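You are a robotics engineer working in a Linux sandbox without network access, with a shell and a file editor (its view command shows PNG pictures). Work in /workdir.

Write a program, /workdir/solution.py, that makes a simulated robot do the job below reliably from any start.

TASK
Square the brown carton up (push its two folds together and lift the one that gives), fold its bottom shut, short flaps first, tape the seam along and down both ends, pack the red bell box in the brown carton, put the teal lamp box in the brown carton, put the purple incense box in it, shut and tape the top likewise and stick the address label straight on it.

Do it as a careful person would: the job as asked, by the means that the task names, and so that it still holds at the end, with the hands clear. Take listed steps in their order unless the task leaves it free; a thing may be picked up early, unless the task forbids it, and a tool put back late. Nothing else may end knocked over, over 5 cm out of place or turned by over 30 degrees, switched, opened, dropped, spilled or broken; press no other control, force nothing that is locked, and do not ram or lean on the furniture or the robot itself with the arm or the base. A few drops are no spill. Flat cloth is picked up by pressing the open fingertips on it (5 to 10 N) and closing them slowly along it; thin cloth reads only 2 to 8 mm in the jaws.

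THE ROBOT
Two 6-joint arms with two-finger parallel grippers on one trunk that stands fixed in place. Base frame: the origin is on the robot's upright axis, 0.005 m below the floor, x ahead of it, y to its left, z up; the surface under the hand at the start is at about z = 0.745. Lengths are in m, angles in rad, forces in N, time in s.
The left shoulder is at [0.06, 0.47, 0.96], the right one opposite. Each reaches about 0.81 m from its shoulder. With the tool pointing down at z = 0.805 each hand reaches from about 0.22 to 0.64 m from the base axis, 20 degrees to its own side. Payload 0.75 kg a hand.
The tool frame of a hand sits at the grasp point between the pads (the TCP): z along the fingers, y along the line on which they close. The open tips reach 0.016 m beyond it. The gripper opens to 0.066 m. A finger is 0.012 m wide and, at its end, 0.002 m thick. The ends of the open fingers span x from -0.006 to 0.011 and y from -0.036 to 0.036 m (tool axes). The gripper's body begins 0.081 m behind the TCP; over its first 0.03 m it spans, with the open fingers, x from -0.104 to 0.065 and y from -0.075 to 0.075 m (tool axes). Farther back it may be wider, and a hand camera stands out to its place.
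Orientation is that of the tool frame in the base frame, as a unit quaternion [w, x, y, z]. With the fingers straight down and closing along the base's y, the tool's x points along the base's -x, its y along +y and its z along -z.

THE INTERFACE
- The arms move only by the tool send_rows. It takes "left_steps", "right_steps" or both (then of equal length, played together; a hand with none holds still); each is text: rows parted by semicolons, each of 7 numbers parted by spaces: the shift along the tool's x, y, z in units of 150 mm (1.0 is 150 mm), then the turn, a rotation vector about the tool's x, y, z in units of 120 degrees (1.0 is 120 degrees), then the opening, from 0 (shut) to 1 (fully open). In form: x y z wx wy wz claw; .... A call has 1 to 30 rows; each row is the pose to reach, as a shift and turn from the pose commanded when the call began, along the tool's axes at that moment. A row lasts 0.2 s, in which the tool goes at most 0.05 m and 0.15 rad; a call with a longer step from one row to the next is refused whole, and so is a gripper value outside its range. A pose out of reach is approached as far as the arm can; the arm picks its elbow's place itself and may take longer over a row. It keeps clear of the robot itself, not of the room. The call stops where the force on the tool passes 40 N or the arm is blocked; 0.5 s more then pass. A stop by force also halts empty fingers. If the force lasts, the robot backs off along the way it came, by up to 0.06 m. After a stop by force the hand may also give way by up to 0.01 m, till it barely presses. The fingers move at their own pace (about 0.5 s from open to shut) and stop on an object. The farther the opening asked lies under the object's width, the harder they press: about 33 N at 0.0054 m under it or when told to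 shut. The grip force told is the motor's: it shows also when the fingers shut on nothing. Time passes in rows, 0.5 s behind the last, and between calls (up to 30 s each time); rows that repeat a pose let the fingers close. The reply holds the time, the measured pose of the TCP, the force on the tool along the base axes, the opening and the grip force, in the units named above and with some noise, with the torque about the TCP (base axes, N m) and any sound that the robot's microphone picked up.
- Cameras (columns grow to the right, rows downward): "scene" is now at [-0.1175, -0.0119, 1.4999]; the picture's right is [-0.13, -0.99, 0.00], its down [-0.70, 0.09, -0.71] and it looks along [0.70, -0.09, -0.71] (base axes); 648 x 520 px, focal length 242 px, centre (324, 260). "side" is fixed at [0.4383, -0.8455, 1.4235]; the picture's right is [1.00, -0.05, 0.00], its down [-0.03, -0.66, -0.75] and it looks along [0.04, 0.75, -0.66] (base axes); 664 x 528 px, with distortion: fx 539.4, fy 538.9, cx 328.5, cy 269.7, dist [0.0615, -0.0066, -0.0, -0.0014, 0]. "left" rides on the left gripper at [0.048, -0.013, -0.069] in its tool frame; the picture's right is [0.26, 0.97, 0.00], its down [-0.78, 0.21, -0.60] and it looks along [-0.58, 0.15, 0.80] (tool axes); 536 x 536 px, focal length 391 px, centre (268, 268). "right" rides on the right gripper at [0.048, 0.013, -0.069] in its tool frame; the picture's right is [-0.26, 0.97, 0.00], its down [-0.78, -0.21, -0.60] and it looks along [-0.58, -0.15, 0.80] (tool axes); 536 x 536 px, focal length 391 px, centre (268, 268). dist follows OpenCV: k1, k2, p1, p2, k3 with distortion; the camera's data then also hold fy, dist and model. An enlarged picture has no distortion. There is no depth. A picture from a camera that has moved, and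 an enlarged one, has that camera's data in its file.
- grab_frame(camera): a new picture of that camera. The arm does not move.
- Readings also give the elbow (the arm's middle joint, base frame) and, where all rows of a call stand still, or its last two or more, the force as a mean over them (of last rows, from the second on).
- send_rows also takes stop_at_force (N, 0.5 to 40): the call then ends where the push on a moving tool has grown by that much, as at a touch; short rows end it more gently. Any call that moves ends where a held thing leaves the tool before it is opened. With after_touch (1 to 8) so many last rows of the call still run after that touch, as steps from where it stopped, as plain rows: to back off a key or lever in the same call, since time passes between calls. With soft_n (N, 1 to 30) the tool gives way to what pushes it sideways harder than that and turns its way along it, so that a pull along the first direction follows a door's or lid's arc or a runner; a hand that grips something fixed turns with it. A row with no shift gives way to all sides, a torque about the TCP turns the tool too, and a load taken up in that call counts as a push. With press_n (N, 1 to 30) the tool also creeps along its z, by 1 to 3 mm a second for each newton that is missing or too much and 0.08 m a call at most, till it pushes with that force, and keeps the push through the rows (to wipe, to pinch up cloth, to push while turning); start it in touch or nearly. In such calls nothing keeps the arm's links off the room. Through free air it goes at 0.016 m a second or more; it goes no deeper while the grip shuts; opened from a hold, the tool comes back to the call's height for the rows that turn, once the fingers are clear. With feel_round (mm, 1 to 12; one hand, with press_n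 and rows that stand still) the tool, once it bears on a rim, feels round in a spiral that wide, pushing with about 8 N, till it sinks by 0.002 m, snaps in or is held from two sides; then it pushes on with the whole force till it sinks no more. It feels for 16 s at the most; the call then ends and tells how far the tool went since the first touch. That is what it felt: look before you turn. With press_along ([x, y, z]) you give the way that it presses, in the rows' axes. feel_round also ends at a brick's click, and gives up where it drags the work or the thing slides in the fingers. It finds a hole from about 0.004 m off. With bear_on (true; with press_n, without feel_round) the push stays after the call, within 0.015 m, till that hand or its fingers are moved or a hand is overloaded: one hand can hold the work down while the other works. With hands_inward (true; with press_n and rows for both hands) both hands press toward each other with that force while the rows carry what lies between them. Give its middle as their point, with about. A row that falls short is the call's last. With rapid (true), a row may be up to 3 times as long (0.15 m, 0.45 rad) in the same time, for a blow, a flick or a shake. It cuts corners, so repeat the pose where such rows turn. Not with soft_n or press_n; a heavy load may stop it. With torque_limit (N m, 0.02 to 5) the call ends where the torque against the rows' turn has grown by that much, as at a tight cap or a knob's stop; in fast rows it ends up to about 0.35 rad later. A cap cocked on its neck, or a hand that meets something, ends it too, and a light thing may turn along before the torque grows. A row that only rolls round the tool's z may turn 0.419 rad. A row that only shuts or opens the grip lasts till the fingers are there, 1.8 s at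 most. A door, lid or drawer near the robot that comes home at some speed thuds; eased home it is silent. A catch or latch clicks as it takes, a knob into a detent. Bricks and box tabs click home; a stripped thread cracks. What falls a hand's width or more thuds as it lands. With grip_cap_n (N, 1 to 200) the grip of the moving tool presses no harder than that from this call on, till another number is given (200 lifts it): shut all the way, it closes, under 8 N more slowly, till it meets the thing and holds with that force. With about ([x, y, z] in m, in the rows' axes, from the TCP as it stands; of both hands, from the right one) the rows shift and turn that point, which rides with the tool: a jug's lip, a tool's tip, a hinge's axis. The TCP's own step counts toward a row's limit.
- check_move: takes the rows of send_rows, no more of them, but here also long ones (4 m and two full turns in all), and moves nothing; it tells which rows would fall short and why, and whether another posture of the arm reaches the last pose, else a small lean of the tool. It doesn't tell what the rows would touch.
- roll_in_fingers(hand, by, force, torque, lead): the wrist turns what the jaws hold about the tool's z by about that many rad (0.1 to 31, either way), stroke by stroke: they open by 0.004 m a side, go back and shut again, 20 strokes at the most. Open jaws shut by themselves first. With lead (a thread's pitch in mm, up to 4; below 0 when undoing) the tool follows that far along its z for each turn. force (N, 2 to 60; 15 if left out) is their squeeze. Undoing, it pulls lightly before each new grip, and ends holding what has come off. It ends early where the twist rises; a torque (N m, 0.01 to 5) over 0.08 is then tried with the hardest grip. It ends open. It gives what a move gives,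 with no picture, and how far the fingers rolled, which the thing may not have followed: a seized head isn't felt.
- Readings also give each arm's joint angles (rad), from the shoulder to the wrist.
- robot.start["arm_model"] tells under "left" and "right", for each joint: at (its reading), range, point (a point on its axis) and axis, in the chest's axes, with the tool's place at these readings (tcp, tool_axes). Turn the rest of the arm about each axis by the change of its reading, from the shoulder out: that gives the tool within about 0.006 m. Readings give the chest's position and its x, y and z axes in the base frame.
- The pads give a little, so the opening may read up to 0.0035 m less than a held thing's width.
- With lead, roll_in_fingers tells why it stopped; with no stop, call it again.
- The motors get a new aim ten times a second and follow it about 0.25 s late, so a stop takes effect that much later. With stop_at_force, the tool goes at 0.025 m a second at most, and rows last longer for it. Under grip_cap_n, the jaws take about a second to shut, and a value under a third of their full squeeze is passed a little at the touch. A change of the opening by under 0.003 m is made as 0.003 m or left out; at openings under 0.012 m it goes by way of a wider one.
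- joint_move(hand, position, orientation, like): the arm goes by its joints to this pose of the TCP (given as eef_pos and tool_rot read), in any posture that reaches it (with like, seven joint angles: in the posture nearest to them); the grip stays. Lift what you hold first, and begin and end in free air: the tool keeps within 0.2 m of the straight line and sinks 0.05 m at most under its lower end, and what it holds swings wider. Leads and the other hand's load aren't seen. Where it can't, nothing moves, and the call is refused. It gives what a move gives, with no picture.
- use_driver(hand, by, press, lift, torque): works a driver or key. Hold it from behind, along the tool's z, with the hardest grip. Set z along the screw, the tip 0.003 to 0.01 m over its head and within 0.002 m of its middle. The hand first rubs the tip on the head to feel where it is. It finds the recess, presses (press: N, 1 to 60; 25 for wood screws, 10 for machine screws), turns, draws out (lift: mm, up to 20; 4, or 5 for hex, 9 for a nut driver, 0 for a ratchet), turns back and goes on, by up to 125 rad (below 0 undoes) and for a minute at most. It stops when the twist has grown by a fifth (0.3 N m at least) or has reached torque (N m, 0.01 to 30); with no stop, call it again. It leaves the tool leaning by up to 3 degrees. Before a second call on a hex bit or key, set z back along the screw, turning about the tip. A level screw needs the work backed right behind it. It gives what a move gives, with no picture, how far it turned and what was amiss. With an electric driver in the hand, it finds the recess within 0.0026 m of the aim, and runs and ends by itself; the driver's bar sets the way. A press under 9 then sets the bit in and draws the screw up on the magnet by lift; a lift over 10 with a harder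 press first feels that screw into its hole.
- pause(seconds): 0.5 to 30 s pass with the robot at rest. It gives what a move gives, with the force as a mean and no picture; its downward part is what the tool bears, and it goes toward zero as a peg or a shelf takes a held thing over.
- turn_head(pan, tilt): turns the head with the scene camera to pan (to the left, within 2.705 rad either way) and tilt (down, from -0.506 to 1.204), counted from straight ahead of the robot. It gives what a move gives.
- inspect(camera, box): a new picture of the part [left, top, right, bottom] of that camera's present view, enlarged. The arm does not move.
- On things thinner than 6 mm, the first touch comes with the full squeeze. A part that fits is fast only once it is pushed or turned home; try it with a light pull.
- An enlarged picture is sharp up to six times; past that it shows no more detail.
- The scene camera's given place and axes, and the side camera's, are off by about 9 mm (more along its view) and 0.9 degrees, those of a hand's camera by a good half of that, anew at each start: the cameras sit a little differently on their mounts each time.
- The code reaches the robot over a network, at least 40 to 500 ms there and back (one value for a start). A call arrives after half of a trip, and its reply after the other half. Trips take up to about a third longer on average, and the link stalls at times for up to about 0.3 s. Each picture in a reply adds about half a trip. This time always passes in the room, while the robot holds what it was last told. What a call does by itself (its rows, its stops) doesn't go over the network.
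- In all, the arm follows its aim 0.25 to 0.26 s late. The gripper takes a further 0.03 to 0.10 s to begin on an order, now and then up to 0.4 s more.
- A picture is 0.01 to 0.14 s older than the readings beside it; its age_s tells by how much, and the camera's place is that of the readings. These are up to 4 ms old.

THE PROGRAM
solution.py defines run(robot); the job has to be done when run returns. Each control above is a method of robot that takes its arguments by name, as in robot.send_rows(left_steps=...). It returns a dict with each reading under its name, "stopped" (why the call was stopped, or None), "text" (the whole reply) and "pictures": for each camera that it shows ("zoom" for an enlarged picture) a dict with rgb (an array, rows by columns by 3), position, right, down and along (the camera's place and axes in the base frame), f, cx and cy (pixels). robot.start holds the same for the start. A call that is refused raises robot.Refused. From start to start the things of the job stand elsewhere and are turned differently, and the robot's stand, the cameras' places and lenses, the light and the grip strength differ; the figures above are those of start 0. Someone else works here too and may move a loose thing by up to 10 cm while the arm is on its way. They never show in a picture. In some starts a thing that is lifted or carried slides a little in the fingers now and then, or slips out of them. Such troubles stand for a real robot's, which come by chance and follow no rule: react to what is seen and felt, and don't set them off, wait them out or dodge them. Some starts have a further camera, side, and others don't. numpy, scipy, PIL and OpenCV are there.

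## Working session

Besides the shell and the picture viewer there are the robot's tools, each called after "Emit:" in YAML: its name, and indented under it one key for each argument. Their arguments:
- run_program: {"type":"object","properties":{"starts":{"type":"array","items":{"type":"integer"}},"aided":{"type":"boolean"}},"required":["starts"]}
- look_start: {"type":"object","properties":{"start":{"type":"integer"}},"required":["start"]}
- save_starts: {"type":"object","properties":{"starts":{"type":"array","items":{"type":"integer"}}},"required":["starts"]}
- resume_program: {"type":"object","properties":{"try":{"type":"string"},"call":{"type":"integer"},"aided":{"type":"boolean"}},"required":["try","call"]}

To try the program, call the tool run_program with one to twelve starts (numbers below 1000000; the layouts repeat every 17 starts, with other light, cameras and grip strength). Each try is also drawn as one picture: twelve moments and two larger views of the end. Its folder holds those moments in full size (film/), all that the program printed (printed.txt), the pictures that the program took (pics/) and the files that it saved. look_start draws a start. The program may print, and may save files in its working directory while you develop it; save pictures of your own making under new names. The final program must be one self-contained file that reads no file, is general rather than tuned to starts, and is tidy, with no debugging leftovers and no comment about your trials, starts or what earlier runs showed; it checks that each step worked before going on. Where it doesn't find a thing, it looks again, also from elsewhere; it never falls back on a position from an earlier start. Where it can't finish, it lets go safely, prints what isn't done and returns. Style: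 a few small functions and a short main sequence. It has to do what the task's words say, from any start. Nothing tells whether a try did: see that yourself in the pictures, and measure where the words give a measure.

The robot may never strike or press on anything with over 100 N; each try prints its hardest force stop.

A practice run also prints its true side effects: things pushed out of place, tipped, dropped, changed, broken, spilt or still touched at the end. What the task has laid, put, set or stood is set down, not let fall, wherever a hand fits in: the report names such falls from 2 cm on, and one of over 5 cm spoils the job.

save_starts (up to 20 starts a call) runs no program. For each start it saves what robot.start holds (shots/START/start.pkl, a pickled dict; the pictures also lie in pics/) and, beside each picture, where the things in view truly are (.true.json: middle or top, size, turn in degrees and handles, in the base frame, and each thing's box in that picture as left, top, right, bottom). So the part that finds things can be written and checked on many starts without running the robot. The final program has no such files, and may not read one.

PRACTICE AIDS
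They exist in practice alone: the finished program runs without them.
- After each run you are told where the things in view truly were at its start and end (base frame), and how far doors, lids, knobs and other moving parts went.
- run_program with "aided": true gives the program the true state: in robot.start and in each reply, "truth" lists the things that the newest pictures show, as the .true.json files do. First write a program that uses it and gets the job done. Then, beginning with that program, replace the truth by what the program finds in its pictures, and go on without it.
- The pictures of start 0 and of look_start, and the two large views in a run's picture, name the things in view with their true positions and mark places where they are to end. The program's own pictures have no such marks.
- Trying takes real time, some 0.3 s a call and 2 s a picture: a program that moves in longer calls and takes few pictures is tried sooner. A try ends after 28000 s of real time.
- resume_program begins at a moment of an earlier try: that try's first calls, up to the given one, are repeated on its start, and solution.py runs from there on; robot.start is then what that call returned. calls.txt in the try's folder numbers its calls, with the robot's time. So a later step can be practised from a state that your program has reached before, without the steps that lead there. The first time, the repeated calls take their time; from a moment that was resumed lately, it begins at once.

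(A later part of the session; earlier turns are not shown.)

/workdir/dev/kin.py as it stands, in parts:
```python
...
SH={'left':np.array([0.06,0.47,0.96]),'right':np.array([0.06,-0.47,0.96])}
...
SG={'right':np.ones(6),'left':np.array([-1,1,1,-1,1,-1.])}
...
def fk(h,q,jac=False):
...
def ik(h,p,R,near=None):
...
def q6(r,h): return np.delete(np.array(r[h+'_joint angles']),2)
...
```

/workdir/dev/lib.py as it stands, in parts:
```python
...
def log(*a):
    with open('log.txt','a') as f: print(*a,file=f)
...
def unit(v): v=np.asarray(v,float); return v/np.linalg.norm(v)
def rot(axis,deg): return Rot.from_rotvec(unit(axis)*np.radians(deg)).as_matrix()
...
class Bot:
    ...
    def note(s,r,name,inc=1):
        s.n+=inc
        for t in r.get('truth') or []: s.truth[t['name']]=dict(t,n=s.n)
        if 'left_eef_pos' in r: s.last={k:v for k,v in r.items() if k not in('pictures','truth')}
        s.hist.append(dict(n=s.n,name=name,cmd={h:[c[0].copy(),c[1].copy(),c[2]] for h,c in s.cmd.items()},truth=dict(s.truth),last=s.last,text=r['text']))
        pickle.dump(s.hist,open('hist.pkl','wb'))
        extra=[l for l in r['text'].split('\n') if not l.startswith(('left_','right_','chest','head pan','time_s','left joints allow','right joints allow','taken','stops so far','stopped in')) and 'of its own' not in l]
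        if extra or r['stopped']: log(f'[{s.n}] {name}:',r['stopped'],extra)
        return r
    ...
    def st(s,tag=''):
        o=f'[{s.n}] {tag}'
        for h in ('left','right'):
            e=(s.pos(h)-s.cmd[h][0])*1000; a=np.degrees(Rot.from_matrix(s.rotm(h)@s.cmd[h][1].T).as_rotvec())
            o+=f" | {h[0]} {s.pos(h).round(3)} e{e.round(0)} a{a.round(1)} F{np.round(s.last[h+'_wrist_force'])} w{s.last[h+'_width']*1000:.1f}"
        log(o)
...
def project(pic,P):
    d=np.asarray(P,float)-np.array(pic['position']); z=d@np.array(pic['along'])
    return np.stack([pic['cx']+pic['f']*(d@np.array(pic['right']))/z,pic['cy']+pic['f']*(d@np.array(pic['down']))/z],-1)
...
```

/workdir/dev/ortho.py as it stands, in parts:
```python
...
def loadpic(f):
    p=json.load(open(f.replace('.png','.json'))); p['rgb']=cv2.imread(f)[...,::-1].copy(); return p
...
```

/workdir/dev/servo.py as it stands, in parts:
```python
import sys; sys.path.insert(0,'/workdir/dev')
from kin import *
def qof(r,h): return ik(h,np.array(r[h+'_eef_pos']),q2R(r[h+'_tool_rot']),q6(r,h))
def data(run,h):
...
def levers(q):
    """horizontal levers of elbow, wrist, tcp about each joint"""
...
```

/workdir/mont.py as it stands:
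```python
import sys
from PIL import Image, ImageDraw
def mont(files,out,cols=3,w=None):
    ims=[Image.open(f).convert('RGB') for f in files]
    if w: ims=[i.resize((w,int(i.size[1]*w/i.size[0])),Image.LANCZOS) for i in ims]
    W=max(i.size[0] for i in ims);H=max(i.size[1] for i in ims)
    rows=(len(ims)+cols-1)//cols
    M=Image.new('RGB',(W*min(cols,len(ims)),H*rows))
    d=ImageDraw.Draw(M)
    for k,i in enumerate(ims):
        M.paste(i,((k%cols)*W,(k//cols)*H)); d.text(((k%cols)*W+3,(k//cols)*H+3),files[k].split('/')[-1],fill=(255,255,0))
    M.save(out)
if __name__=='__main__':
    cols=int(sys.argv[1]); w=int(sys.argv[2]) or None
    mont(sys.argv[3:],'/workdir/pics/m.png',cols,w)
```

View /workdir/pics/m.png

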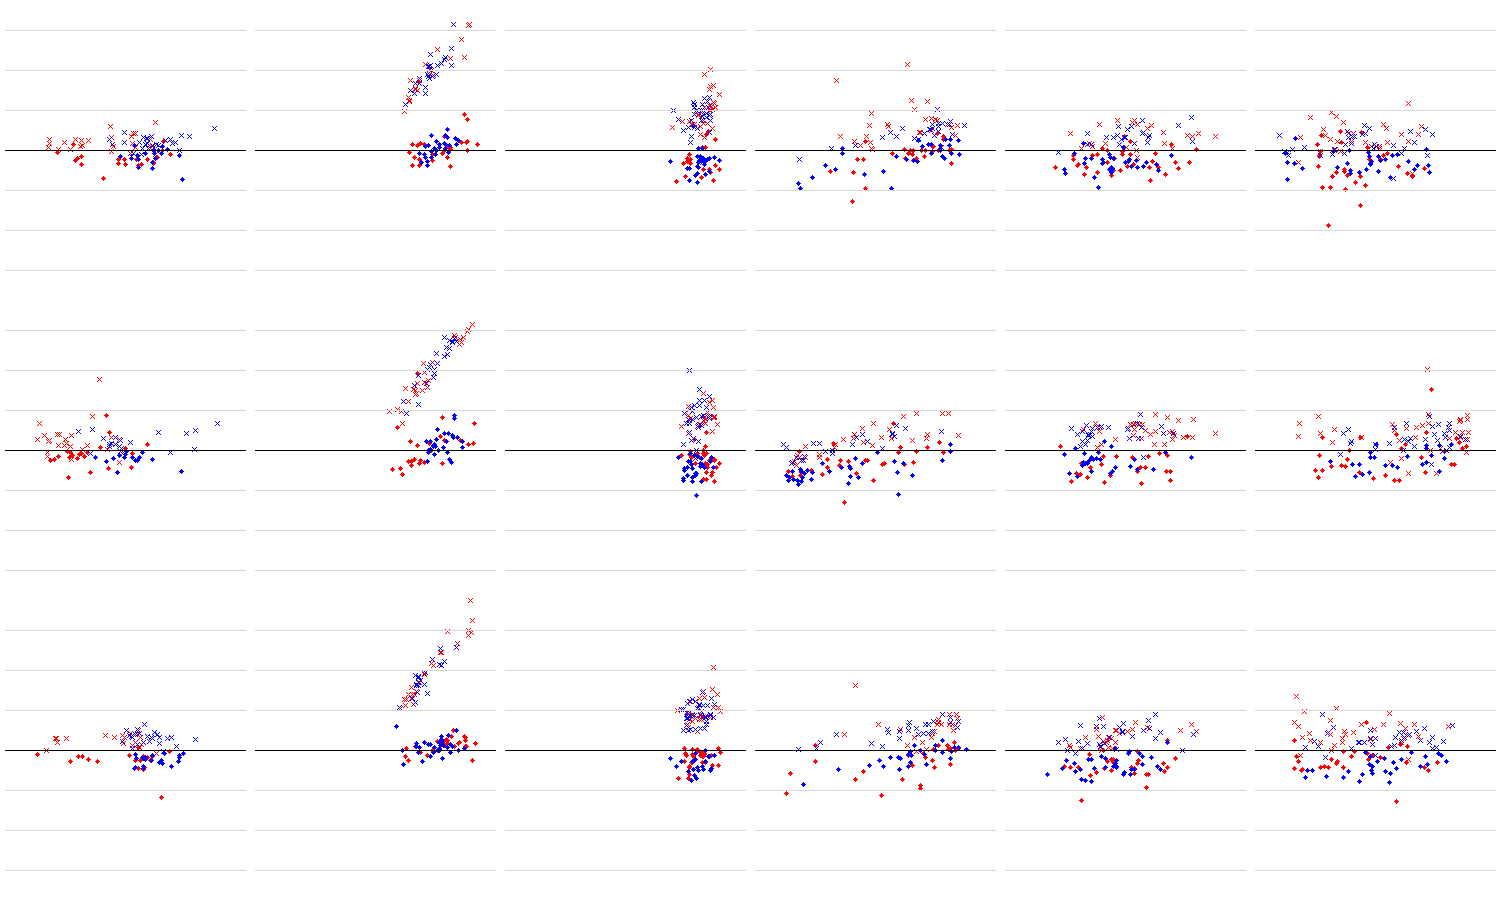

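```bash
cd /workdir; cat > dev/servofit.py <<'EOF'
from servo import *
from scipy.optimize import least_squares
A=[];G=[]
for s in range(3):
    for k,h in enumerate(SH):
        d=data(f'024_start{s}',h); A+=d; G+=[2*s+k]*len(d)
G=np.array(G)
Q0=np.array([a[0] for a in A]); P=np.array([a[1] for a in A]); Q1=np.array([a[2] for a in A])
L=np.array([[levers(q) for q in p] for p in P])  # n,12,6,4
def sim(x,j):
    g=L[:,:,j,:]@x[:4]; q=Q0[:,j].copy()
    for t in range(1,12):
        c=P[:,t,j]+g[:,t]+x[6]; f=x[4]+x[5]*np.abs(g[:,t]); q=np.clip(q,c-f,c+f)
    return q-x[7]*(P[:,-1,j]-P[:,-2,j])
pred=np.zeros_like(Q1)
for j in range(6):
    r=least_squares(lambda x:np.r_[sim(x,j)-Q1[:,j],1e-3*x[:4],1e-4*x[5]],[.01,.01,.01,0,.003,.3,0,0],loss='soft_l1',f_scale=0.002)
    e=np.degrees(r.fun[:-5]); pred[:,j]=sim(r.x,j)
    print(j,r.x.round(4),'rms',e.std().round(2),'med',np.median(abs(e)).round(2),[e[G==g].mean().round(2) for g in range(6)])
E=np.array([fk('right',a)[0]-fk('right',b)[0] for a,b in zip(pred,Q1)])*1000
print(E.std(0),np.percentile(np.linalg.norm(E,axis=1),[50,90,99]))
EOF
cd dev; python3 servofit.py; cd ..; python3 mont.py 6 260 runs/024_start1/p/0[0-4]*_right.png runs/024_start2/p/1[0-1]*_left.png
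```

```text
0 [ 0.      0.      0.      0.      0.0028 -0.      0.0002  0.0712] rms 0.2 med 0.09 [np.float64(-0.01), np.float64(0.01), np.float64(-0.03), np.float64(0.01), np.float64(-0.0), np.float64(-0.01)]
1 [ 0.0334 -0.0033  0.0276 -0.0035  0.0107  0.5932  0.0078  0.0568] rms 0.2 med 0.12 [np.float64(0.04), np.float64(0.01), np.float64(-0.0), np.float64(-0.02), np.float64(-0.03), np.float64(0.0)]
2 [ 0.     -0.0027  0.028  -0.0077  0.0053  0.3844 -0.0025  0.0958] rms 0.28 med 0.15 [np.float64(-0.01), np.float64(0.0), np.float64(0.01), np.float64(0.09), np.float64(-0.05), np.float64(-0.03)]
3 [ 0.      0.      0.0728  0.0118  0.0032 -0.0037 -0.0002  0.1065] rms 0.23 med 0.12 [np.float64(-0.07), np.float64(0.02), np.float64(0.0), np.float64(0.02), np.float64(0.05), np.float64(-0.03)]
4 [ 0.      0.      0.0233  0.0118  0.0043 -0.07    0.0003  0.1008] rms 0.21 med 0.14 [np.float64(-0.04), np.float64(0.01), np.float64(0.01), np.float64(-0.05), np.float64(0.05), np.float64(0.0)]
5 [ 0.      0.      0.      0.025   0.0038 -0.1652 -0.      0.0654] rms 0.33 med 0.18 [np.float64(0.02), np.float64(0.07), np.float64(-0.11), np.float64(0.0), np.float64(-0.16), np.float64(0.09)]
[0.8588 0.9086 1.0415] [1.3209 2.4174 3.6926]
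```

View /workdir/pics/m.png

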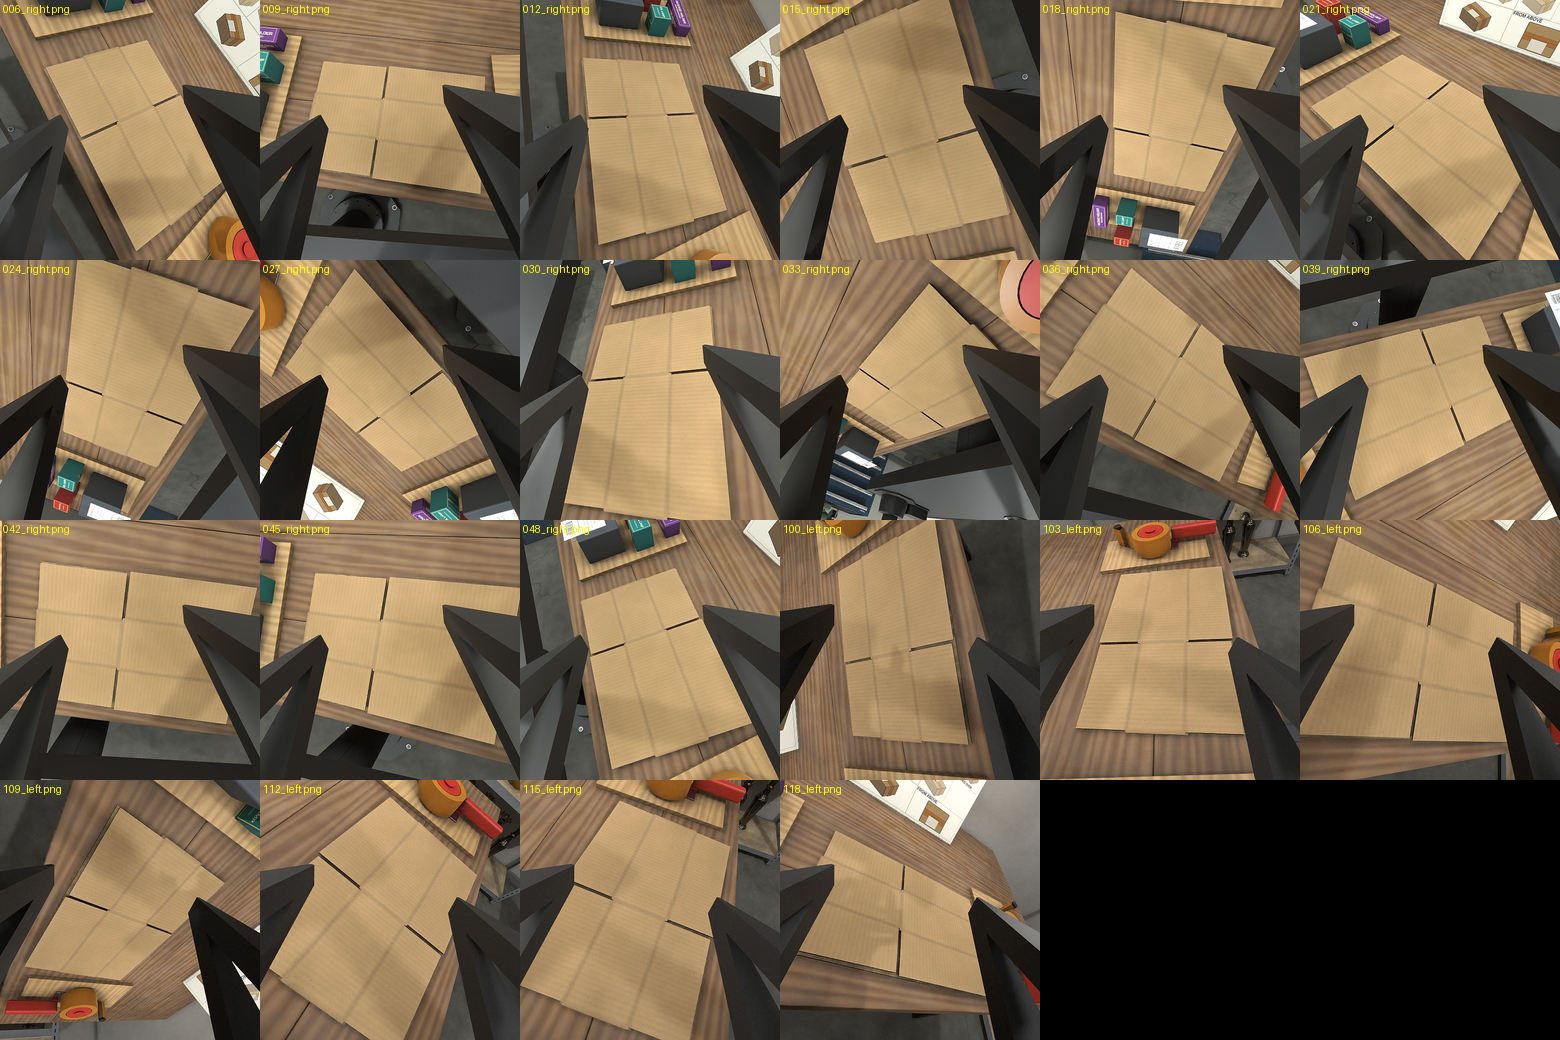

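```bash
cd /workdir
cat dev/ortho.py; python3 - <<'EOF'
import sys; sys.path.insert(0,'/workdir/dev')
from lib import *
import cv2
ims=[]
for s in range(17):
    p=pickle.load(open(f'/workdir/shots/{s}/start.pkl','rb'))['pictures']['scene']
    xs,ys=np.meshgrid(np.linspace(0.9,0.15,225),np.linspace(0.45,-0.8,375),indexing='ij')
    uv=project(p,np.stack([xs,ys,0*xs+0.75],-1)).astype(np.float32)
    im=cv2.remap(p['rgb'],uv[...,0],uv[...,1],cv2.INTER_CUBIC); cv2.putText(im,str(s),(3,15),0,0.6,(255,255,0),2); ims.append(im)
ims+=[ims[0]*0]*3
cv2.imwrite('/workdir/pics/m.png',np.vstack([np.hstack(ims[i:i+4]) for i in range(0,20,4)])[...,::-1])
EOF
```

```text
import sys; sys.path.insert(0,'/workdir/dev')
from lib import *
import cv2, glob
def truth(s):
    th={}
    for f in sorted(glob.glob(f'/workdir/shots/{s}/pics/*.true.json')):
        for t in json.load(open(f))['things']: th[t['name']]=t
    return th
def ortho(pic,z,xr=(0.05,1.0),yr=(0.5,-0.85),res=0.0025):
    xs=np.arange(xr[1],xr[0],-res); ys=np.arange(yr[0],yr[1],-res)
    P=np.stack(np.broadcast_arrays(xs[:,None],ys[None,:],z),-1)
    uv=project(pic,P).astype(np.float32)
    im=cv2.remap(pic['rgb'],uv[...,0]-.5,uv[...,1]-.5,cv2.INTER_CUBIC)
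    return im,xs,ys
def grid(im,xs,ys,step=0.1):
    res=abs(xs[1]-xs[0]); o=im.copy()
    for x in np.arange(-2,2,step):
        r=int(round((xs[0]-x)/res)); cv2.line(o,(0,r),(9999,r),(0,255,255),1); cv2.putText(im,f'{x:.2f}',(0,r),0,0.35,(255,255,0))
        c=int(round((ys[0]-x)/res)); cv2.line(o,(c,0),(c,9999),(0,255,255),1); cv2.putText(im,f'{x:.2f}',(c,10),0,0.35,(255,255,0))
    return cv2.addWeighted(im,0.75,o,0.25,0)
def loadpic(f):
    p=json.load(open(f.replace('.png','.json'))); p['rgb']=cv2.imread(f)[...,::-1].copy(); return p
if __name__=='__main__':
    out=[]
    for s,z in [(0,0.833),(0,None),(10,None),(11,None),(16,None),(2,None)]:
        d=pickle.load(open(f'shots/{s}/start.pkl','rb'))
        out.append(grid(*ortho(d['pictures']['scene'],z or truth(s)['brown carton']['foot_top_z'][0])))
    cv2.imwrite('pics/m.png',np.vstack([np.hstack(out[:3]),np.hstack(out[3:])])[...,::-1])
```

View /workdir/pics/m.png

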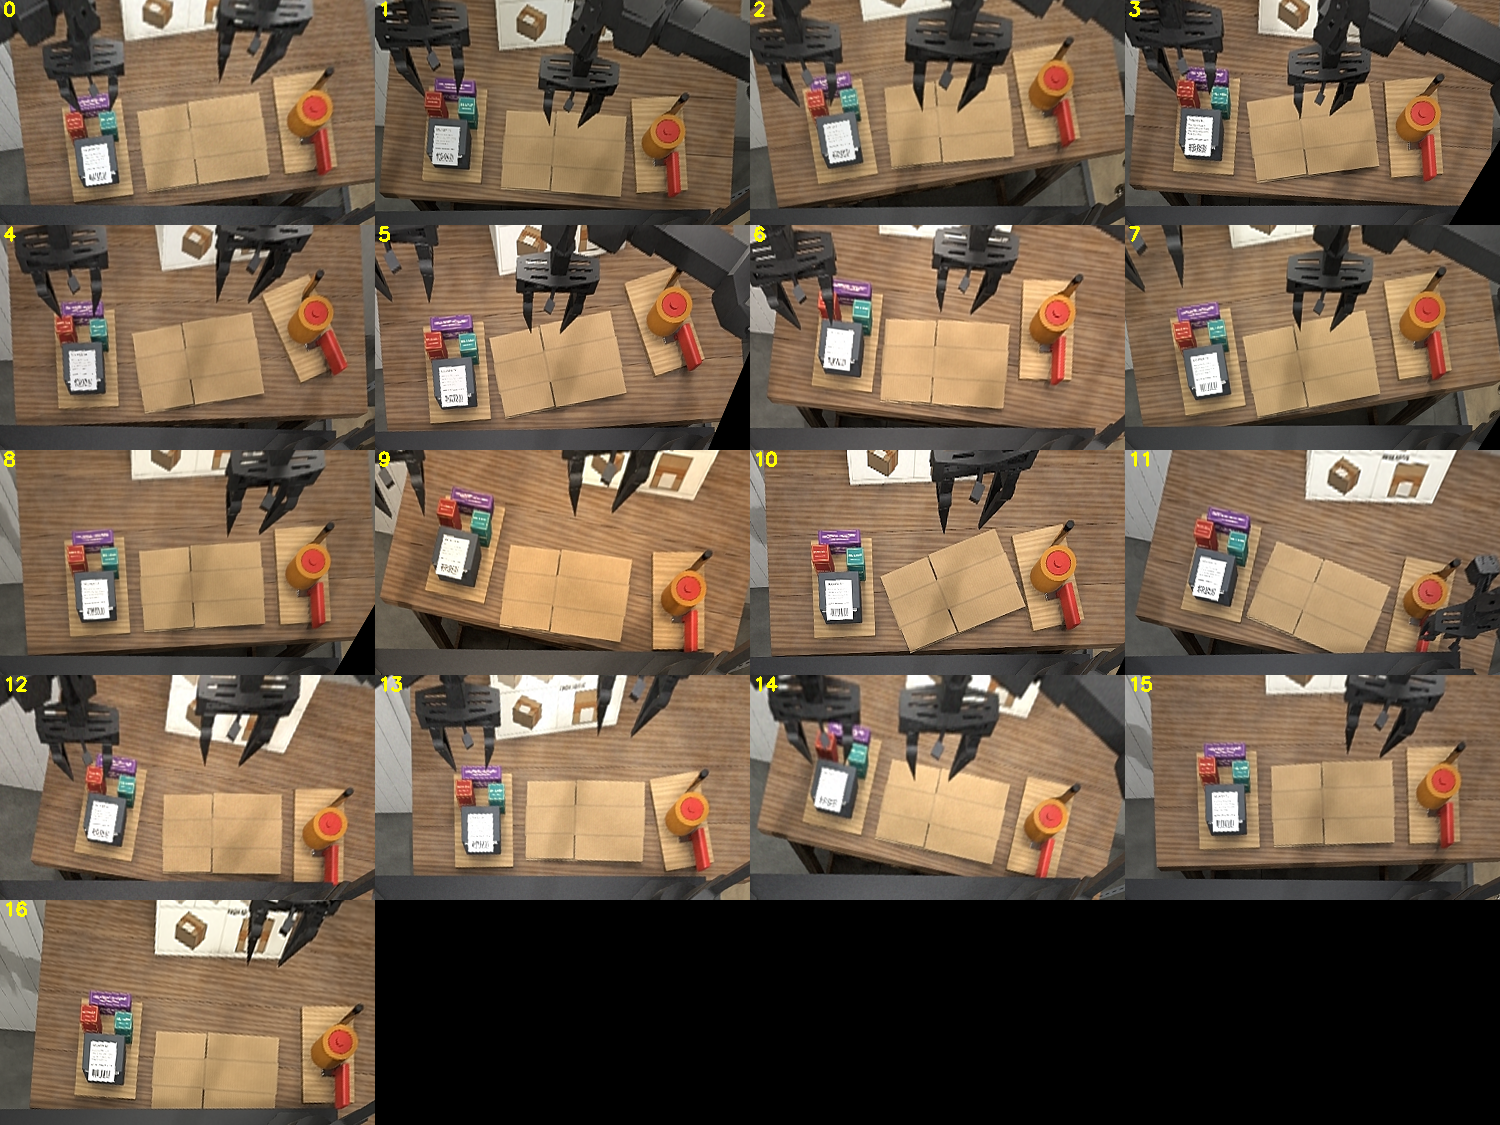

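```bash
cd /workdir; cat > dev/pnp.py <<'EOF'
import sys,glob; sys.path.insert(0,'/workdir/dev')
from kin import *
from ortho import loadpic
import cv2
from scipy.optimize import least_squares
def flat_edges(d=(0.1325,0.136,0.003,0.407,0.17),step=0.006):
    """points, tangents, outward dirs in (v,-u,z) from L"""
    vs,vl,u0,u1,uT=d; z=lambda u:0.0066+0.0059*min(u/0.17,1)
    seg=[((-.045,u0-.003),(.045,u0-.003),(0,-1)),((-.045,u1+.003),(.045,u1+.003),(0,1))]
    for s in (1,-1):
        seg+=[((s*vs,.008),(s*vs,.162),(s,0)),((s*vl,.178),(s*vl,.402),(s,0)),((s*.056,u0),(s*.128,u0),(0,-1)),((s*.056,u1),(s*.13,u1),(0,1)),
              ((s*.058,uT-.003),(s*.128,uT-.003),(0,1)),((s*.058,uT+.003),(s*.128,uT+.003),(0,-1))]
    P=[];T=[];N=[];I=[]
    for i,(a,b,n) in enumerate(seg):
        A=np.array([a[0],-a[1],z(a[1])]); B=np.array([b[0],-b[1],z(b[1])])
        for t in np.linspace(0,1,int(np.linalg.norm(B-A)/step)): P.append(A+t*(B-A)); T.append(unit(B-A)); N.append([n[0],-n[1],0]); I.append(i)
    return np.array(P),np.array(T),np.array(N,float),np.array(I)
def moved(pic,x):
    R=Rot.from_rotvec(x[3:]).as_matrix()
    return dict(pic,position=np.array(pic['position'])+x[:3],**{k:R@pic[k] for k in ('right','down','along')})
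def samp(im,uv): 
    uv=uv.astype(np.float32); sh=uv.shape[:-1]; uv=uv.reshape(-1,uv.shape[-2],2)
    return cv2.remap(im,uv[...,0]-.5,uv[...,1]-.5,cv2.INTER_LINEAR,borderMode=cv2.BORDER_REPLICATE).reshape(sh+im.shape[2:])
def normals(pic,P,T,N):
    p=project(pic,P); t=project(pic,P+1e-3*T)-p; n=t[:,::-1]*[1,-1]; n/=np.linalg.norm(n,axis=1)[:,None]
    return p,n*np.sign((n*(project(pic,P+1e-3*N)-p)).sum(1))[:,None]
def fit(pic,P,T,N):
    lg=np.log(cv2.GaussianBlur(pic['rgb'].astype(np.float32),(0,0),0.8)+4)
    ch=cv2.GaussianBlur(lg@np.array([[-.65,1,-.35],[.25,0,-.25]],np.float32).T,(0,0),1.2)
    c=project(pic,P.mean(0)).astype(int); ref=np.median(ch[c[1]-40:c[1]+40,c[0]-40:c[0]+40].reshape(-1,2),0)
    like=np.exp(-((ch-ref)**2).sum(-1)/2/0.035**2); G=cv2.GaussianBlur(pic['rgb'][...,1].astype(np.float32),(0,0),0.7)
    H,W=G.shape
    p,n=normals(pic,P,T,N); best=(-1,); g=np.arange(-66,67,3.); sh=np.stack(np.meshgrid(g,g),-1).reshape(-1,1,2)
    for a in np.radians(np.arange(-8,9,2)):
        p,n=normals(moved(pic,np.r_[0,0,0,a*np.array(pic['along'])]),P[::2],T[::2],N[::2])
        s=(samp(like,p-5*n+sh)-samp(like,p+5*n+sh)).mean(1)
        if s.max()>best[0]: best=(s.max(),a,sh[s.argmax(),0])
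    x=np.r_[0,0,0,best[1]*np.array(pic['along'])+(best[2][1]*np.array(pic['right'])-best[2][0]*np.array(pic['down']))/pic['f']/1.1]
    for r in (14,8,4,2.5):
        p,n=normals(moved(pic,x),P,T,N); d=np.arange(-r,r+.01,.1); uv=p[:,None]+d[:,None]*n[:,None]
        gi=samp(G,uv-.7*n[:,None]); go=samp(G,uv+.7*n[:,None]); ins=samp(G,uv-2.5*n[:,None])
        s=(gi-go)/np.maximum(ins.max(1),30)[:,None]*(samp(like,uv-3.5*n[:,None])>0.5)
        k=s.argmax(1); e=uv[np.arange(len(p)),k]
        out=samp(lg,(e+9*n)[None])[0]
        ok=(s.max(1)>0.04)&(k>0)&(k<len(d)-1)&(e>4).all(1)&(e<[W-4,H-4]).all(1)&(out[:,0]-out[:,2]>0.2)
        res=least_squares(lambda x:((project(moved(pic,x),P[ok])-e[ok])*n[ok]).sum(1),x,loss='cauchy',f_scale=r/5); x=res.x
    return x,ok,e,n,res.fun
if __name__=='__main__':
    out=[]
    for run in sys.argv[1:]:
        Hh=pickle.load(open(f'/workdir/runs/{run}/hist.pkl','rb')); c=Hh[0]['truth']['brown carton']; Rz=rot(Z,c['yaw']+90)
        L=np.array([*c['centre'][:2],c['foot_top_z'][0]])+0.12*Rz@Y
        P,T,N,I=flat_edges(); P=L+P@Rz.T; T=T@Rz.T; N=N@Rz.T
        for f in sorted(glob.glob(f'/workdir/runs/{run}/p/*.png')):
            pic=loadpic(f); n,h=f.split('/')[-1][:-4].split('_'); st=Hh[int(n)]
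            x,ok,e,nn,r=fit(pic,P,T,N)
            pic.pop('rgb'); out.append(dict(run=run,h=h,pic=pic,x=x,ok=ok,e=e,n=nn,r=r,last=st['last'],prev=Hh[int(n)-2]['last'],L=L,Rz=Rz))
    pickle.dump(out,open('/workdir/dev/pnp.pkl','wb'))
    print([(o['ok'].sum().item(),round(np.median(abs(o['r'])).item(),2)) for o in out[::4]])
    for i in range(14): print(i,np.median(np.concatenate([o['r'][I[o['ok']]==i] for o in out])).round(2),end=' | ')
EOF
time python3 dev/pnp.py 024_start0 024_start1 024_start2
```

```text
[(246, 0.18), (215, 0.21), (189, 0.23), (197, 0.14), (191, 0.15), (172, 0.17), (204, 0.23), (187, 0.22), (164, 0.2), (204, 0.24), (197, 0.22), (196, 0.29), (237, 0.18), (219, 0.17), (194, 0.2), (204, 0.22), (201, 0.19), (232, 0.21), (229, 0.19), (181, 0.2), (197, 0.21), (225, 0.19), (222, 0.26), (238, 0.18), (201, 0.23), (182, 0.17), (187, 0.26), (220, 0.31), (194, 0.24), (222, 0.19), (201, 0.19), (92, 0.19), (174, 0.2), (224, 0.25)]
0 -0.12 | 1 0.08 | 2 0.02 | 3 -0.12 | 4 0.2 | 5 0.2 | 6 -0.16 | 7 -0.22 | 8 0.09 | 9 -0.14 | 10 0.16 | 11 0.08 | 12 -0.26 | 13 -0.15 | 
real	0m14.734s
user	0m14.613s
sys	0m1.584s
```

```bash
cd /workdir/dev; cat > calfit.py <<'EOF'
from pnp import *
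from servo import levers,qof
D=[o for o in pickle.load(open('/workdir/dev/pnp.pkl','rb')) if o['h'] in SH]
P0,T0_,N0,I=flat_edges()
for o in D:
    h=o['h']; pic=o['pic']; o['q']=qof(o['last'],h); p,R=fk(h,o['q']); o['pc']=R.T@(pic['position']-p); o['Rc']=R.T@np.column_stack([pic['right'],pic['down'],pic['along']])
    o['lev']=levers(o['q']*SG[h]); o['dir']=np.sign((o['q']-q6(o['prev'],h))*SG[h])
    Rt=Rot.from_rotvec(o['x'][3:]).as_matrix()@R; o['dp']=pic['position']+o['x'][:3]-Rt@o['pc']-p; o['R']=R; o['p']=p
    P=o['L']+P0[o['ok']]@o['Rz'].T
    f=lambda x:((project(moved(pic,x),P)-o['e'][o['ok']])*o['n'][o['ok']]).sum(1)
    J=np.array([(f(o['x']+1e-5*d)-f(o['x']))/1e-5 for d in np.eye(6)]).T
    o['cov']=np.linalg.inv(J.T@J/1.0**2)+np.diag([.0005]*3+[.001]*3)**2
    o['W']=np.linalg.inv(np.linalg.cholesky(o['cov']))
if __name__=='__main__':
  for o in D[:22]+D[66:78]:
    print(o['h'][0],np.degrees(o['q']*SG[o['h']]).round(),'dp',(o['dp']*1000).round(),'tool',(o['R'].T@o['dp']*1000).round(),'rot',np.degrees(o['x'][3:]).round(1),'tool',np.degrees(o['R'].T@o['x'][3:]).round(1),np.degrees(np.sqrt(np.diag(o['cov'])[3:].max())).round(1))
EOF
python3 calfit.py
```

```text
r [  64.  -16.  113.  -48.   64. -122.] dp [  0.  -5. -13.] tool [-11.   2.   8.] rot [ 0.9  4.2 -1.7] tool [ 0.7 -4.1  2. ] 0.2
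r [ -4. -37. 143.  64.  66.  47.] dp [ 3. -5.  1.] tool [-3.  3. -4.] rot [ 3.4  0.1 -0.3] tool [-1.6  2.7  1.4] 0.1
r [ 46.  25.  69. -20. 112. -40.] dp [ 8. -2. -5.] tool [-2. -8.  5.] rot [ 2.1  3.6 -0.9] tool [-3.8 -1.7 -1.3] 0.1
r [  12.    0.   94.   -4.   82. -102.] dp [ 4.  8. -3.] tool [-6. -7.  3.] rot [ 3.8  1.8 -0.7] tool [-0.1 -4.2  0.9] 0.2
r [ 30.  35.  45.  29. 112.  74.] dp [  0. -15.   3.] tool [ -6. -12.  -7.] rot [2.4 2.4 0.9] tool [ 0.   3.3 -1.1] 0.3
r [ 20.  -8. 110. -10.  67. -96.] dp [ 4.  6. -4.] tool [-4. -6.  4.] rot [ 3.4  2.3 -1.2] tool [-0.6 -3.9  1.8] 0.1
r [ 56.  -6. 103. -13.  97.  -1.] dp [ 7. -5. -1.] tool [-0. -8.  3.] rot [ 1.3  3.5 -0.9] tool [-3.7  0.9 -0.3] 0.1
r [-5. 30. 81. 58. 95. 67.] dp [ -3. -10.   6.] tool [  1.  -5. -11.] rot [ 3.7 -0.3 -0.6] tool [-0.8  3.6 -0.7] 0.1
r [  -7.   22.   78.   18.   79. -154.] dp [2. 9. 5.] tool [-5. -9. -2.] rot [ 4.3  0.5 -0.6] tool [ 3.2 -2.7  1. ] 0.1
r [  65.   15.   84.  -40.   69. -157.] dp [-15.  64. -15.] tool [ 39. -55.  -1.] rot [ 0.1  4.  -1.9] tool [ 2.6 -3.3  1.3] 0.6
r [  7.  25.  68.  36. 118.  16.] dp [  5. -11.  -1.] tool [-4. -9. -7.] rot [3.8 0.9 0.2] tool [-3.1  1.5 -1.9] 0.2
r [  40.   10.   86.  -19.   64. -155.] dp [-10.  -2.  -8.] tool [-12.  -3.   2.] rot [ 2.3  3.  -1.1] tool [ 2.5 -2.2  2. ] 0.2
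r [  35.  -11.  116.  -16.   39. -156.] dp [ 82. -56. -23.] tool [31. 80. 55.] rot [ 0.5 17.5 -1.8] tool [  4.  -16.4   5.1] 0.5
r [ -5.  -6. 112.  59.  74.  73.] dp [-1. -5.  2.] tool [-1.  0. -6.] rot [ 3.7  0.1 -0.2] tool [-0.1  3.6  0.9] 0.2
r [14. 13. 74. 41. 94. 78.] dp [ -5. -11.   2.] tool [-4. -9. -8.] rot [3.1 1.3 0.6] tool [-0.   3.4 -0.3] 0.2
r [  65.   -3.  117.  -58.   62. -100.] dp [  0.  -7. -13.] tool [-11.   4.   9.] rot [ 0.7  3.5 -2.8] tool [-0.7 -4.   1.9] 0.1
r [ 89. -19. 134. -63.  86. -56.] dp [  4.  -6. -11.] tool [-6.  6.  9.] rot [-0.5  3.4 -2.8] tool [-3.4 -2.8  0.3] 0.2
r [  10.   23.   72.   12.   74. -167.] dp [-6.  6.  3.] tool [-6. -6. -2.] rot [ 3.9  1.6 -0.4] tool [ 3.6 -1.7  1.3] 0.1
r [ 45. -23. 128. -10.  29. 163.] dp [-2. -7. -9.] tool [-12.  -2.   2.] rot [ 1.5  3.6 -1.4] tool [ 2.1 -1.   3.4] 0.1
r [ 33.  24.  72. -13. 102. -63.] dp [ 5.  2. -6.] tool [-3. -6.  4.] rot [ 3.   2.8 -1. ] tool [-2.6 -3.3 -0.5] 0.2
r [ 27.  -4. 112.  30.  46. 107.] dp [-4. -5. -2.] tool [-5. -3. -2.] rot [ 2.6  2.8 -0.6] tool [2.  1.9 2.7] 0.1
r [ 90.  19.  98. -64. 101. -75.] dp [  6.  -9. -13.] tool [-11.   3.  12.] rot [-0.5  3.3 -3.2] tool [-2.5 -3.8 -0.7] 0.1
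l [ -80.   12.  130.  -28.  -47. -127.] dp [12.  1. -8.] tool [-12.  -5.   7.] rot [-0.3  4.5 -0.4] tool [-2. -1. -4.] 0.1
l [-48.  27.  79.   2.  38. 121.] dp [ 4.  6. -9.] tool [ 2. -9.  6.] rot [-0.5  2.6  3.2] tool [ 1.3 -0.7 -3.9] 0.1
l [ -75.   41.   52.    7.   49. -119.] dp [10.  5. -5.] tool [-12.  -0.   3.] rot [1.3 3.6 2.6] tool [-2.7 -0.2 -3.8] 0.1
l [-39.  44.  71. -78.  59. -55.] dp [ 5. -1.  1.] tool [-1. -5. -1.] rot [-0.5  4.5 -1.2] tool [-2.1  2.4 -3.5] 0.1
l [-54.   4. 114. -71.  36. -18.] dp [ 4. -2.  3.] tool [-3. -5.  0.] rot [ 0.3  4.9 -0.5] tool [-0.9  3.  -3.8] 0.1
l [-41.  13. 104. -70.  59.  -6.] dp [ 5. -2.  4.] tool [-3. -6. -1.] rot [ 0.7  4.6 -0.6] tool [-0.3  3.  -3.7] 0.1
l [-46.  21.  99. -88.  40. -41.] dp [ 6. -3.  3.] tool [ 0. -7.  1.] rot [-1.4  4.5 -1. ] tool [-1.6  2.6 -3.7] 0.1
l [-38.  49.  55. -68.  76. -43.] dp [3. 1. 1.] tool [-1. -2. -3.] rot [ 1.1  4.1 -1.3] tool [-1.7  2.5 -3.3] 0.2
l [-53.  33.  63. -25.  78.  -4.] dp [ 3.  3. -0.] tool [ 0.  4. -1.] rot [2.9 2.9 1.9] tool [-0.1  2.9 -3.4] 0.1
l [ -76.    8.  112.  -75.  -29. -109.] dp [-10.  33. -36.] tool [-46.  -9. -17.] rot [-2.9 -1.4 -0.9] tool [-0.7  3.3 -0.7] 0.4
l [-48.  17.  88.   2.  30. 129.] dp [  6.   5. -10.] tool [  1. -10.   7.] rot [-0.8  3.   2.8] tool [ 1.1 -1.  -3.9] 0.1
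l [-51.  32.  68. -40.  71. -30.] dp [4. 1. 0.] tool [-3.  1. -2.] rot [2.7 3.9 0.9] tool [-1.3  2.8 -3.7] 0.1
```

```bash
cd /workdir/dev; cat > calfit2.py <<'EOF'
from calfit import *
def resid(o,off,mount,extra,cart):
    h=o['h']; g=o['lev'][:,2]+0.4*o['lev'][:,3]*np.array([0,0,0,.3,.3,1])+o['lev'][:,0]
    dq=off+extra[:6]*g+extra[6:12]*np.tanh(g/0.005)+extra[12:18]*o['dir']
    p,R=fk(h,o['q']+dq*SG[h]); pos=p+R@(o['pc']+mount[:3]); Rc=R@Rot.from_rotvec(mount[3:]).as_matrix()@o['Rc']
    Rk=Rz_(cart[2]); pos=o['L']+Rk@(pos-o['L'])+[cart[0],cart[1],cart[3]]; Rc=Rk@Rc
    x=np.r_[pos-o['pic']['position'],Rot.from_matrix(Rc@(o['R']@o['Rc']).T).as_rotvec()]
    return x-o['x']
for name,m in (('offsets',[]),('sag',[1,2,3,4,5]),('sag+play',[1,2,3,4,5,9,10,11]),('all',[1,2,3,4,5,9,10,11,12,13,14,15,16,17])):
  print(name)
  for run in sorted({o['run'] for o in D}):
    S=[o for o in D if o['run']==run and np.linalg.norm(o['dp'])<0.03]
    def un(x,o):
        k=12*(o['h']=='right'); e=np.zeros(18); e[m]=x[28:]
        return x[k:k+6],x[k+6:k+12],e,x[24:28]
    pri=np.r_[[.05]*6,[.004]*3,[.007]*3,[.05]*6,[.004]*3,[.007]*3,.0005,.0005,.005,.0005,[.1]*len(m)]
    r=least_squares(lambda x:np.r_[np.concatenate([o['W']@resid(o,*un(x,o)) for o in S]),x/pri],np.zeros(28+len(m)),loss='soft_l1',x_scale=pri)
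    E=np.array([resid(o,*un(r.x,o)) for o in S])
    print(run,len(S),'pos',(np.percentile(np.linalg.norm(E[:,:3],axis=1),[50,90])*1000).round(1),'rot',np.degrees(np.percentile(np.linalg.norm(E[:,3:],axis=1),[50,90])).round(2),r.x[28:].round(4))
    if name in('all','offsets'):
      for k in (0,12): print('   off',np.degrees(r.x[k:k+6]).round(2),'mount',(r.x[k+6:k+9]*1000).round(1),np.degrees(r.x[k+9:k+12]).round(2))
EOF
time python3 calfit2.py
```

```text
offsets
024_start0 42 pos [2.3 5.2] rot [0.27 0.57] []
   off [-0.06 -0.11 -0.33 -0.38  0.57 -4.43] mount [-4.5 -2.1  0.9] [ 0.01 -0.06 -0.03]
   off [-1.44 -0.25 -0.01  3.52  1.35 -0.77] mount [-4.  -6.4  1. ] [ 0.66 -0.3   0.  ]
024_start1 42 pos [1.4 2.7] rot [0.15 0.38] []
   off [ 1.03  0.21 -0.37 -0.51  2.37 -3.41] mount [-2.1 -3.2  1.7] [-0.46  0.57 -0.02]
   off [-0.14 -0.25  0.09  1.99 -1.6   2.88] mount [ 2.   4.8 -1.1] [-0.1   0.33  0.01]
024_start2 39 pos [1.8 4.3] rot [0.21 0.54] []
   off [ 0.32 -0.04  0.26  0.54  1.53 -2.52] mount [-2.1  1.3 11.3] [-0.55  0.33 -0.04]
   off [ 0.18 -0.11  0.24  0.98 -0.7   2.28] mount [ 3.2  3.2 -9.4] [-0.07 -0.36  0.02]
sag
024_start0 42 pos [2.1 4.5] rot [0.25 0.55] [ 0.0061 -0.0077 -0.0042 -0.0124  0.0596]
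024_start1 42 pos [1.4 2.6] rot [0.16 0.37] [-0.0003  0.0059 -0.0082 -0.0071 -0.0037]
024_start2 39 pos [2.1 4. ] rot [0.2  0.53] [0.0013 0.0268 0.0344 0.0125 0.0244]
sag+play
024_start0 42 pos [2.2 4.4] rot [0.26 0.53] [ 0.0065 -0.0096 -0.0274 -0.0136  0.0747  0.0012  0.0001 -0.0004]
024_start1 42 pos [1.4 2.6] rot [0.16 0.37] [-0.0003  0.0044 -0.022  -0.0091 -0.0117  0.0007  0.      0.    ]
024_start2 39 pos [2.1 4. ] rot [0.2  0.53] [ 0.0012  0.0269  0.0278  0.0027  0.0369  0.0004  0.0004 -0.0003]
all
024_start0 42 pos [2.1 4.3] rot [0.24 0.54] [ 0.0063 -0.0128 -0.0268 -0.0152  0.0741  0.0012  0.0002 -0.0004 -0.0001 -0.      0.0002 -0.0003  0.0001 -0.0004]
   off [-0.12 -0.53  0.01 -0.4   0.62 -4.4 ] mount [-4.6 -2.2  0.7] [-0.02 -0.11 -0.02]
   off [-1.42 -0.56  0.36  3.55  1.35 -0.73] mount [-4.1 -6.7 -0. ] [ 0.61 -0.29  0.  ]
024_start1 42 pos [1.4 2.6] rot [0.15 0.34] [-0.0006  0.0062 -0.022  -0.0113 -0.0149  0.0008  0.0001  0.0001  0.0001  0.0002  0.0001 -0.0004  0.0001  0.0001]
   off [ 1.05  0.25 -0.49 -0.52  2.39 -3.4 ] mount [-2.1 -3.2  1.5] [-0.48  0.55 -0.02]
   off [-0.14 -0.22 -0.04  1.98 -1.61  2.88] mount [ 2.   4.8 -1.2] [-0.11  0.33  0.01]
024_start2 39 pos [2. 4.] rot [0.16 0.53] [ 0.0017  0.0193  0.031   0.0035  0.0436  0.0003  0.0006 -0.0004 -0.0003 -0.0005 -0.0003 -0.0007 -0.0003 -0.0005]
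   off [ 0.31 -0.15 -0.06  0.56  1.5  -2.56] mount [-2.2  1.3 11.7] [-0.5   0.41 -0.04]
   off [ 0.15 -0.17 -0.07  0.98 -0.72  2.25] mount [ 3.2  3.1 -8.9] [-0.07 -0.29  0.02]
real	0m40.043s
user	0m53.647s
sys	0m0.068s
```

```bash
cd /workdir
cd dev; cat > kp.py <<'EOF'
from servo import *
import glob
rows=[]
for f in glob.glob('/workdir/runs/0[12]*/hist.pkl'):
    for b in pickle.load(open(f,'rb')):
        if b['name']!='send_rows' or 'out of reach' in b['text'] or '022' in f: continue
        for h in SH:
            q=qof(b['last'],h); c=ik(h,*b['cmd'][h][:2],q)
            if q is None or c is None: continue
            p,R,J,E,W=fk(h,q,True); tau=J.T@np.r_[b['last'][h+'_wrist_force'],b['last'][h+'_ft_torque']]
            rows.append(((q-c)*SG[h],tau*SG[h],levers(q*SG[h])))
E=np.array([r[0] for r in rows]); T=np.array([r[1] for r in rows]); L=np.array([r[2] for r in rows])
from scipy.optimize import least_squares
for j in range(6):
    A=np.c_[T[:,j],L[:,j],np.ones(len(E))]
    r=least_squares(lambda x:A@x-E[:,j],np.zeros(6),loss='soft_l1',f_scale=0.001)
    print(j,'kp',(1/r.x[0]).round(1),r.x[1:],np.median(abs(r.fun)).round(4),T[:,j].min().round(1),T[:,j].max().round(1))
EOF
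python3 kp.py
```

```text
0 kp 193.6 [ 0.0015 -0.     -0.      0.      0.0004] 0.0036 -13.0 5.5
1 kp 237.9 [-0.006  -0.0513  0.0615  0.1074  0.0086] 0.0089 -15.2 4.9
2 kp 390.6 [-1.0613  0.0237  0.0055  0.0184 -0.0029] 0.003 -9.7 6.7
3 kp 181.0 [-2.0022 -6.3474  0.076  -0.0306 -0.0002] 0.0042 -5.6 1.4
4 kp 1665.5 [-1.072  -1.7232  0.076  -0.0196  0.0018] 0.0051 -4.7 5.6
5 kp 30.2 [-0.1701  0.1082 -0.      0.0514 -0.0009] 0.0035 -0.5 0.5
```

```bash
cd /workdir/dev; cat > kp.py <<'EOF'
from servo import *
for f,h,ns in (('008','right',(3,9,10,11,12,13)),('008','left',(2,3,4,13)),('021','right',(14,15,16,17,19,24,26)),('017','right',(28,31,33,34)),('023','left',(45,50,56))):
    for b in pickle.load(open(f'/workdir/runs/{f}_start0/hist.pkl','rb')):
        if b['n'] not in ns: continue
        q=qof(b['last'],h); c=ik(h,*b['cmd'][h][:2],q)
        p,R,J,E,W=fk(h,q,True); tau=J.T@np.r_[b['last'][h+'_wrist_force'],b['last'][h+'_ft_torque']]
        print(f,h[0],b['n'],'F',np.round(b['last'][h+'_wrist_force']),np.round(b['last'][h+'_ft_torque'],1),'tau',(tau*SG[h]).round(1),'dq mrad',((q-c)*SG[h]*1000).round())
EOF
python3 kp.py
```

```text
008 r 3 F [ 3. -0.  4.] [0.  0.3 0.1] tau [-0.2 -1.9 -1.7  0.2 -0.1 -0. ] dq mrad [ 0.  2. -3. -3.  7.  3.]
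008 r 9 F [ 9. -3. -0.] [-0.1  0.3  0.2] tau [-1.6 -1.2 -3.2 -0.2 -1.5 -0.1] dq mrad [ -4.  14.   1. -13.  -4.   2.]
008 r 10 F [ 0. -9. -1.] [-0.5 -0.4  0.1] tau [-3.3  0.2 -0.  -1.6 -1.  -0.2] dq mrad [-19.  19.   2. -32. -14.  -2.]
008 r 11 F [  6. -16.  -3.] [-0.7 -0.4  0.2] tau [-6.7 -0.1 -2.1 -2.7 -2.8 -0.3] dq mrad [-36.  24.  -1. -47. -18.  -5.]
008 r 12 F [ 10. -23.  -4.] [-1.  -0.4  0.3] tau [-9.4 -0.3 -3.3 -3.6 -3.9 -0.4] dq mrad [-52.  29.  -3. -61. -24.  -9.]
008 r 13 F [  9. -29.  -5.] [-1.2 -0.6  0.3] tau [-11.6  -0.2  -3.1  -4.5  -4.5  -0.5] dq mrad [-67.  33.  -3. -76. -29. -12.]
008 l 2 F [-12.  15.   1.] [ 0.3  0.1 -0.1] tau [-0.9  2.1  5.3  0.1  4.1  0.1] dq mrad [ 2.  9.  9.  2. 11.  1.]
008 l 3 F [ 3. -2.  8.] [ 0.5  0.2 -0. ] tau [ 0.7 -5.  -3.2  0.1 -0.5 -0. ] dq mrad [ 2.  5. -7.  5. 18. -6.]
008 l 4 F [-15.  24.  13.] [0.4 0.  0.1] tau [ 1.1 -2.   4.7  0.6  5.2 -0.1] dq mrad [12. -2.  9.  3. 17. -4.]
008 l 13 F [-12.  24.  17.] [ 0.6  0.1 -0.1] tau [ 1.8 -4.9  2.8  0.8  4.9  0.1] dq mrad [12. -1.  5.  9. 26.  9.]
021 r 14 F [1. 0. 3.] [-0.3  0.2 -0.1] tau [-0.3 -0.9 -0.8 -0.3  0.1 -0. ] dq mrad [ -3.  10.  -5.   8.  15. -11.]
021 r 15 F [4. 4. 8.] [-0.6  0.4 -0.1] tau [ 0.2 -2.7 -3.6 -0.6 -0.8 -0.1] dq mrad [  1.   7.  -7.   2.  12. -12.]
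021 r 16 F [ 6.  5. 15.] [-0.6  0.5 -0.1] tau [ 0.2 -5.8 -6.8 -1.  -1.7 -0.1] dq mrad [  2.  -0. -17.  -3.   9. -17.]
021 r 17 F [ 7.  8. 21.] [-0.6  0.4 -0.1] tau [ 0.9 -8.5 -9.7 -1.3 -2.7 -0.1] dq mrad [  3. -11. -23.  -8.   5. -18.]
021 r 19 F [ 6.  8. 20.] [-0.7  0.4 -0.1] tau [ 1.5 -8.  -9.6 -1.1 -2.8 -0.2] dq mrad [  8. -12. -19. -14.  -3.  -7.]
021 r 24 F [ -4.  -1. -10.] [-0.  -0.3  0.1] tau [ 0.1  3.8  4.6  0.3  1.3 -0.1] dq mrad [ 1. 33. 17. -3.  1.  3.]
021 r 26 F [  2.   1. -12.] [ 0.  -0.3  0.1] tau [ 0.2  4.9  3.7  0.3  0.2 -0.1] dq mrad [ 1. 44. 20.  0.  2. -2.]
017 r 28 F [-6.  3. -1.] [-0.1 -0.2 -0.2] tau [1.7 0.5 1.8 0.1 0.8 0.1] dq mrad [ 5. 16. 10.  5. -2. -1.]
017 r 31 F [-16.   5.  15.] [-0.1  0.  -0.4] tau [ 2.6 -5.2  1.4  1.2  3.9  0.3] dq mrad [ 13. -23.  14.  20.   5.  22.]
017 r 33 F [-20.   2.  24.] [-0.4  0.2 -0.4] tau [ 1.1 -9.  -0.1  1.1  4.9  0.4] dq mrad [  3. -41.   1.  18.  14.  29.]
017 r 34 F [-21.  -4.  32.] [-0.7  0.3 -0.3] tau [ -2.2 -12.1  -2.    0.1   5.    0.5] dq mrad [-16. -61.  -2.   5.  14.  29.]
023 l 45 F [-9. 10.  6.] [ 0.2 -0.1  0.2] tau [-1.5 -2.1  1.4  0.5  1.2  0.1] dq mrad [-3.  8. 13.  9. -6. -5.]
023 l 50 F [ 2. -2. -6.] [ 0.3 -0.1  0.2] tau [ 0.9  4.1  2.1  0.5 -1.5  0.1] dq mrad [ 2. 51. 11. 11. -8. -7.]
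023 l 56 F [ 3. -5.  2.] [ 0.4 -0.   0.1] tau [ 0.3 -1.6 -1.9 -0.4 -0.2  0.1] dq mrad [ 3. 10.  2.  6. -8. -5.]
```

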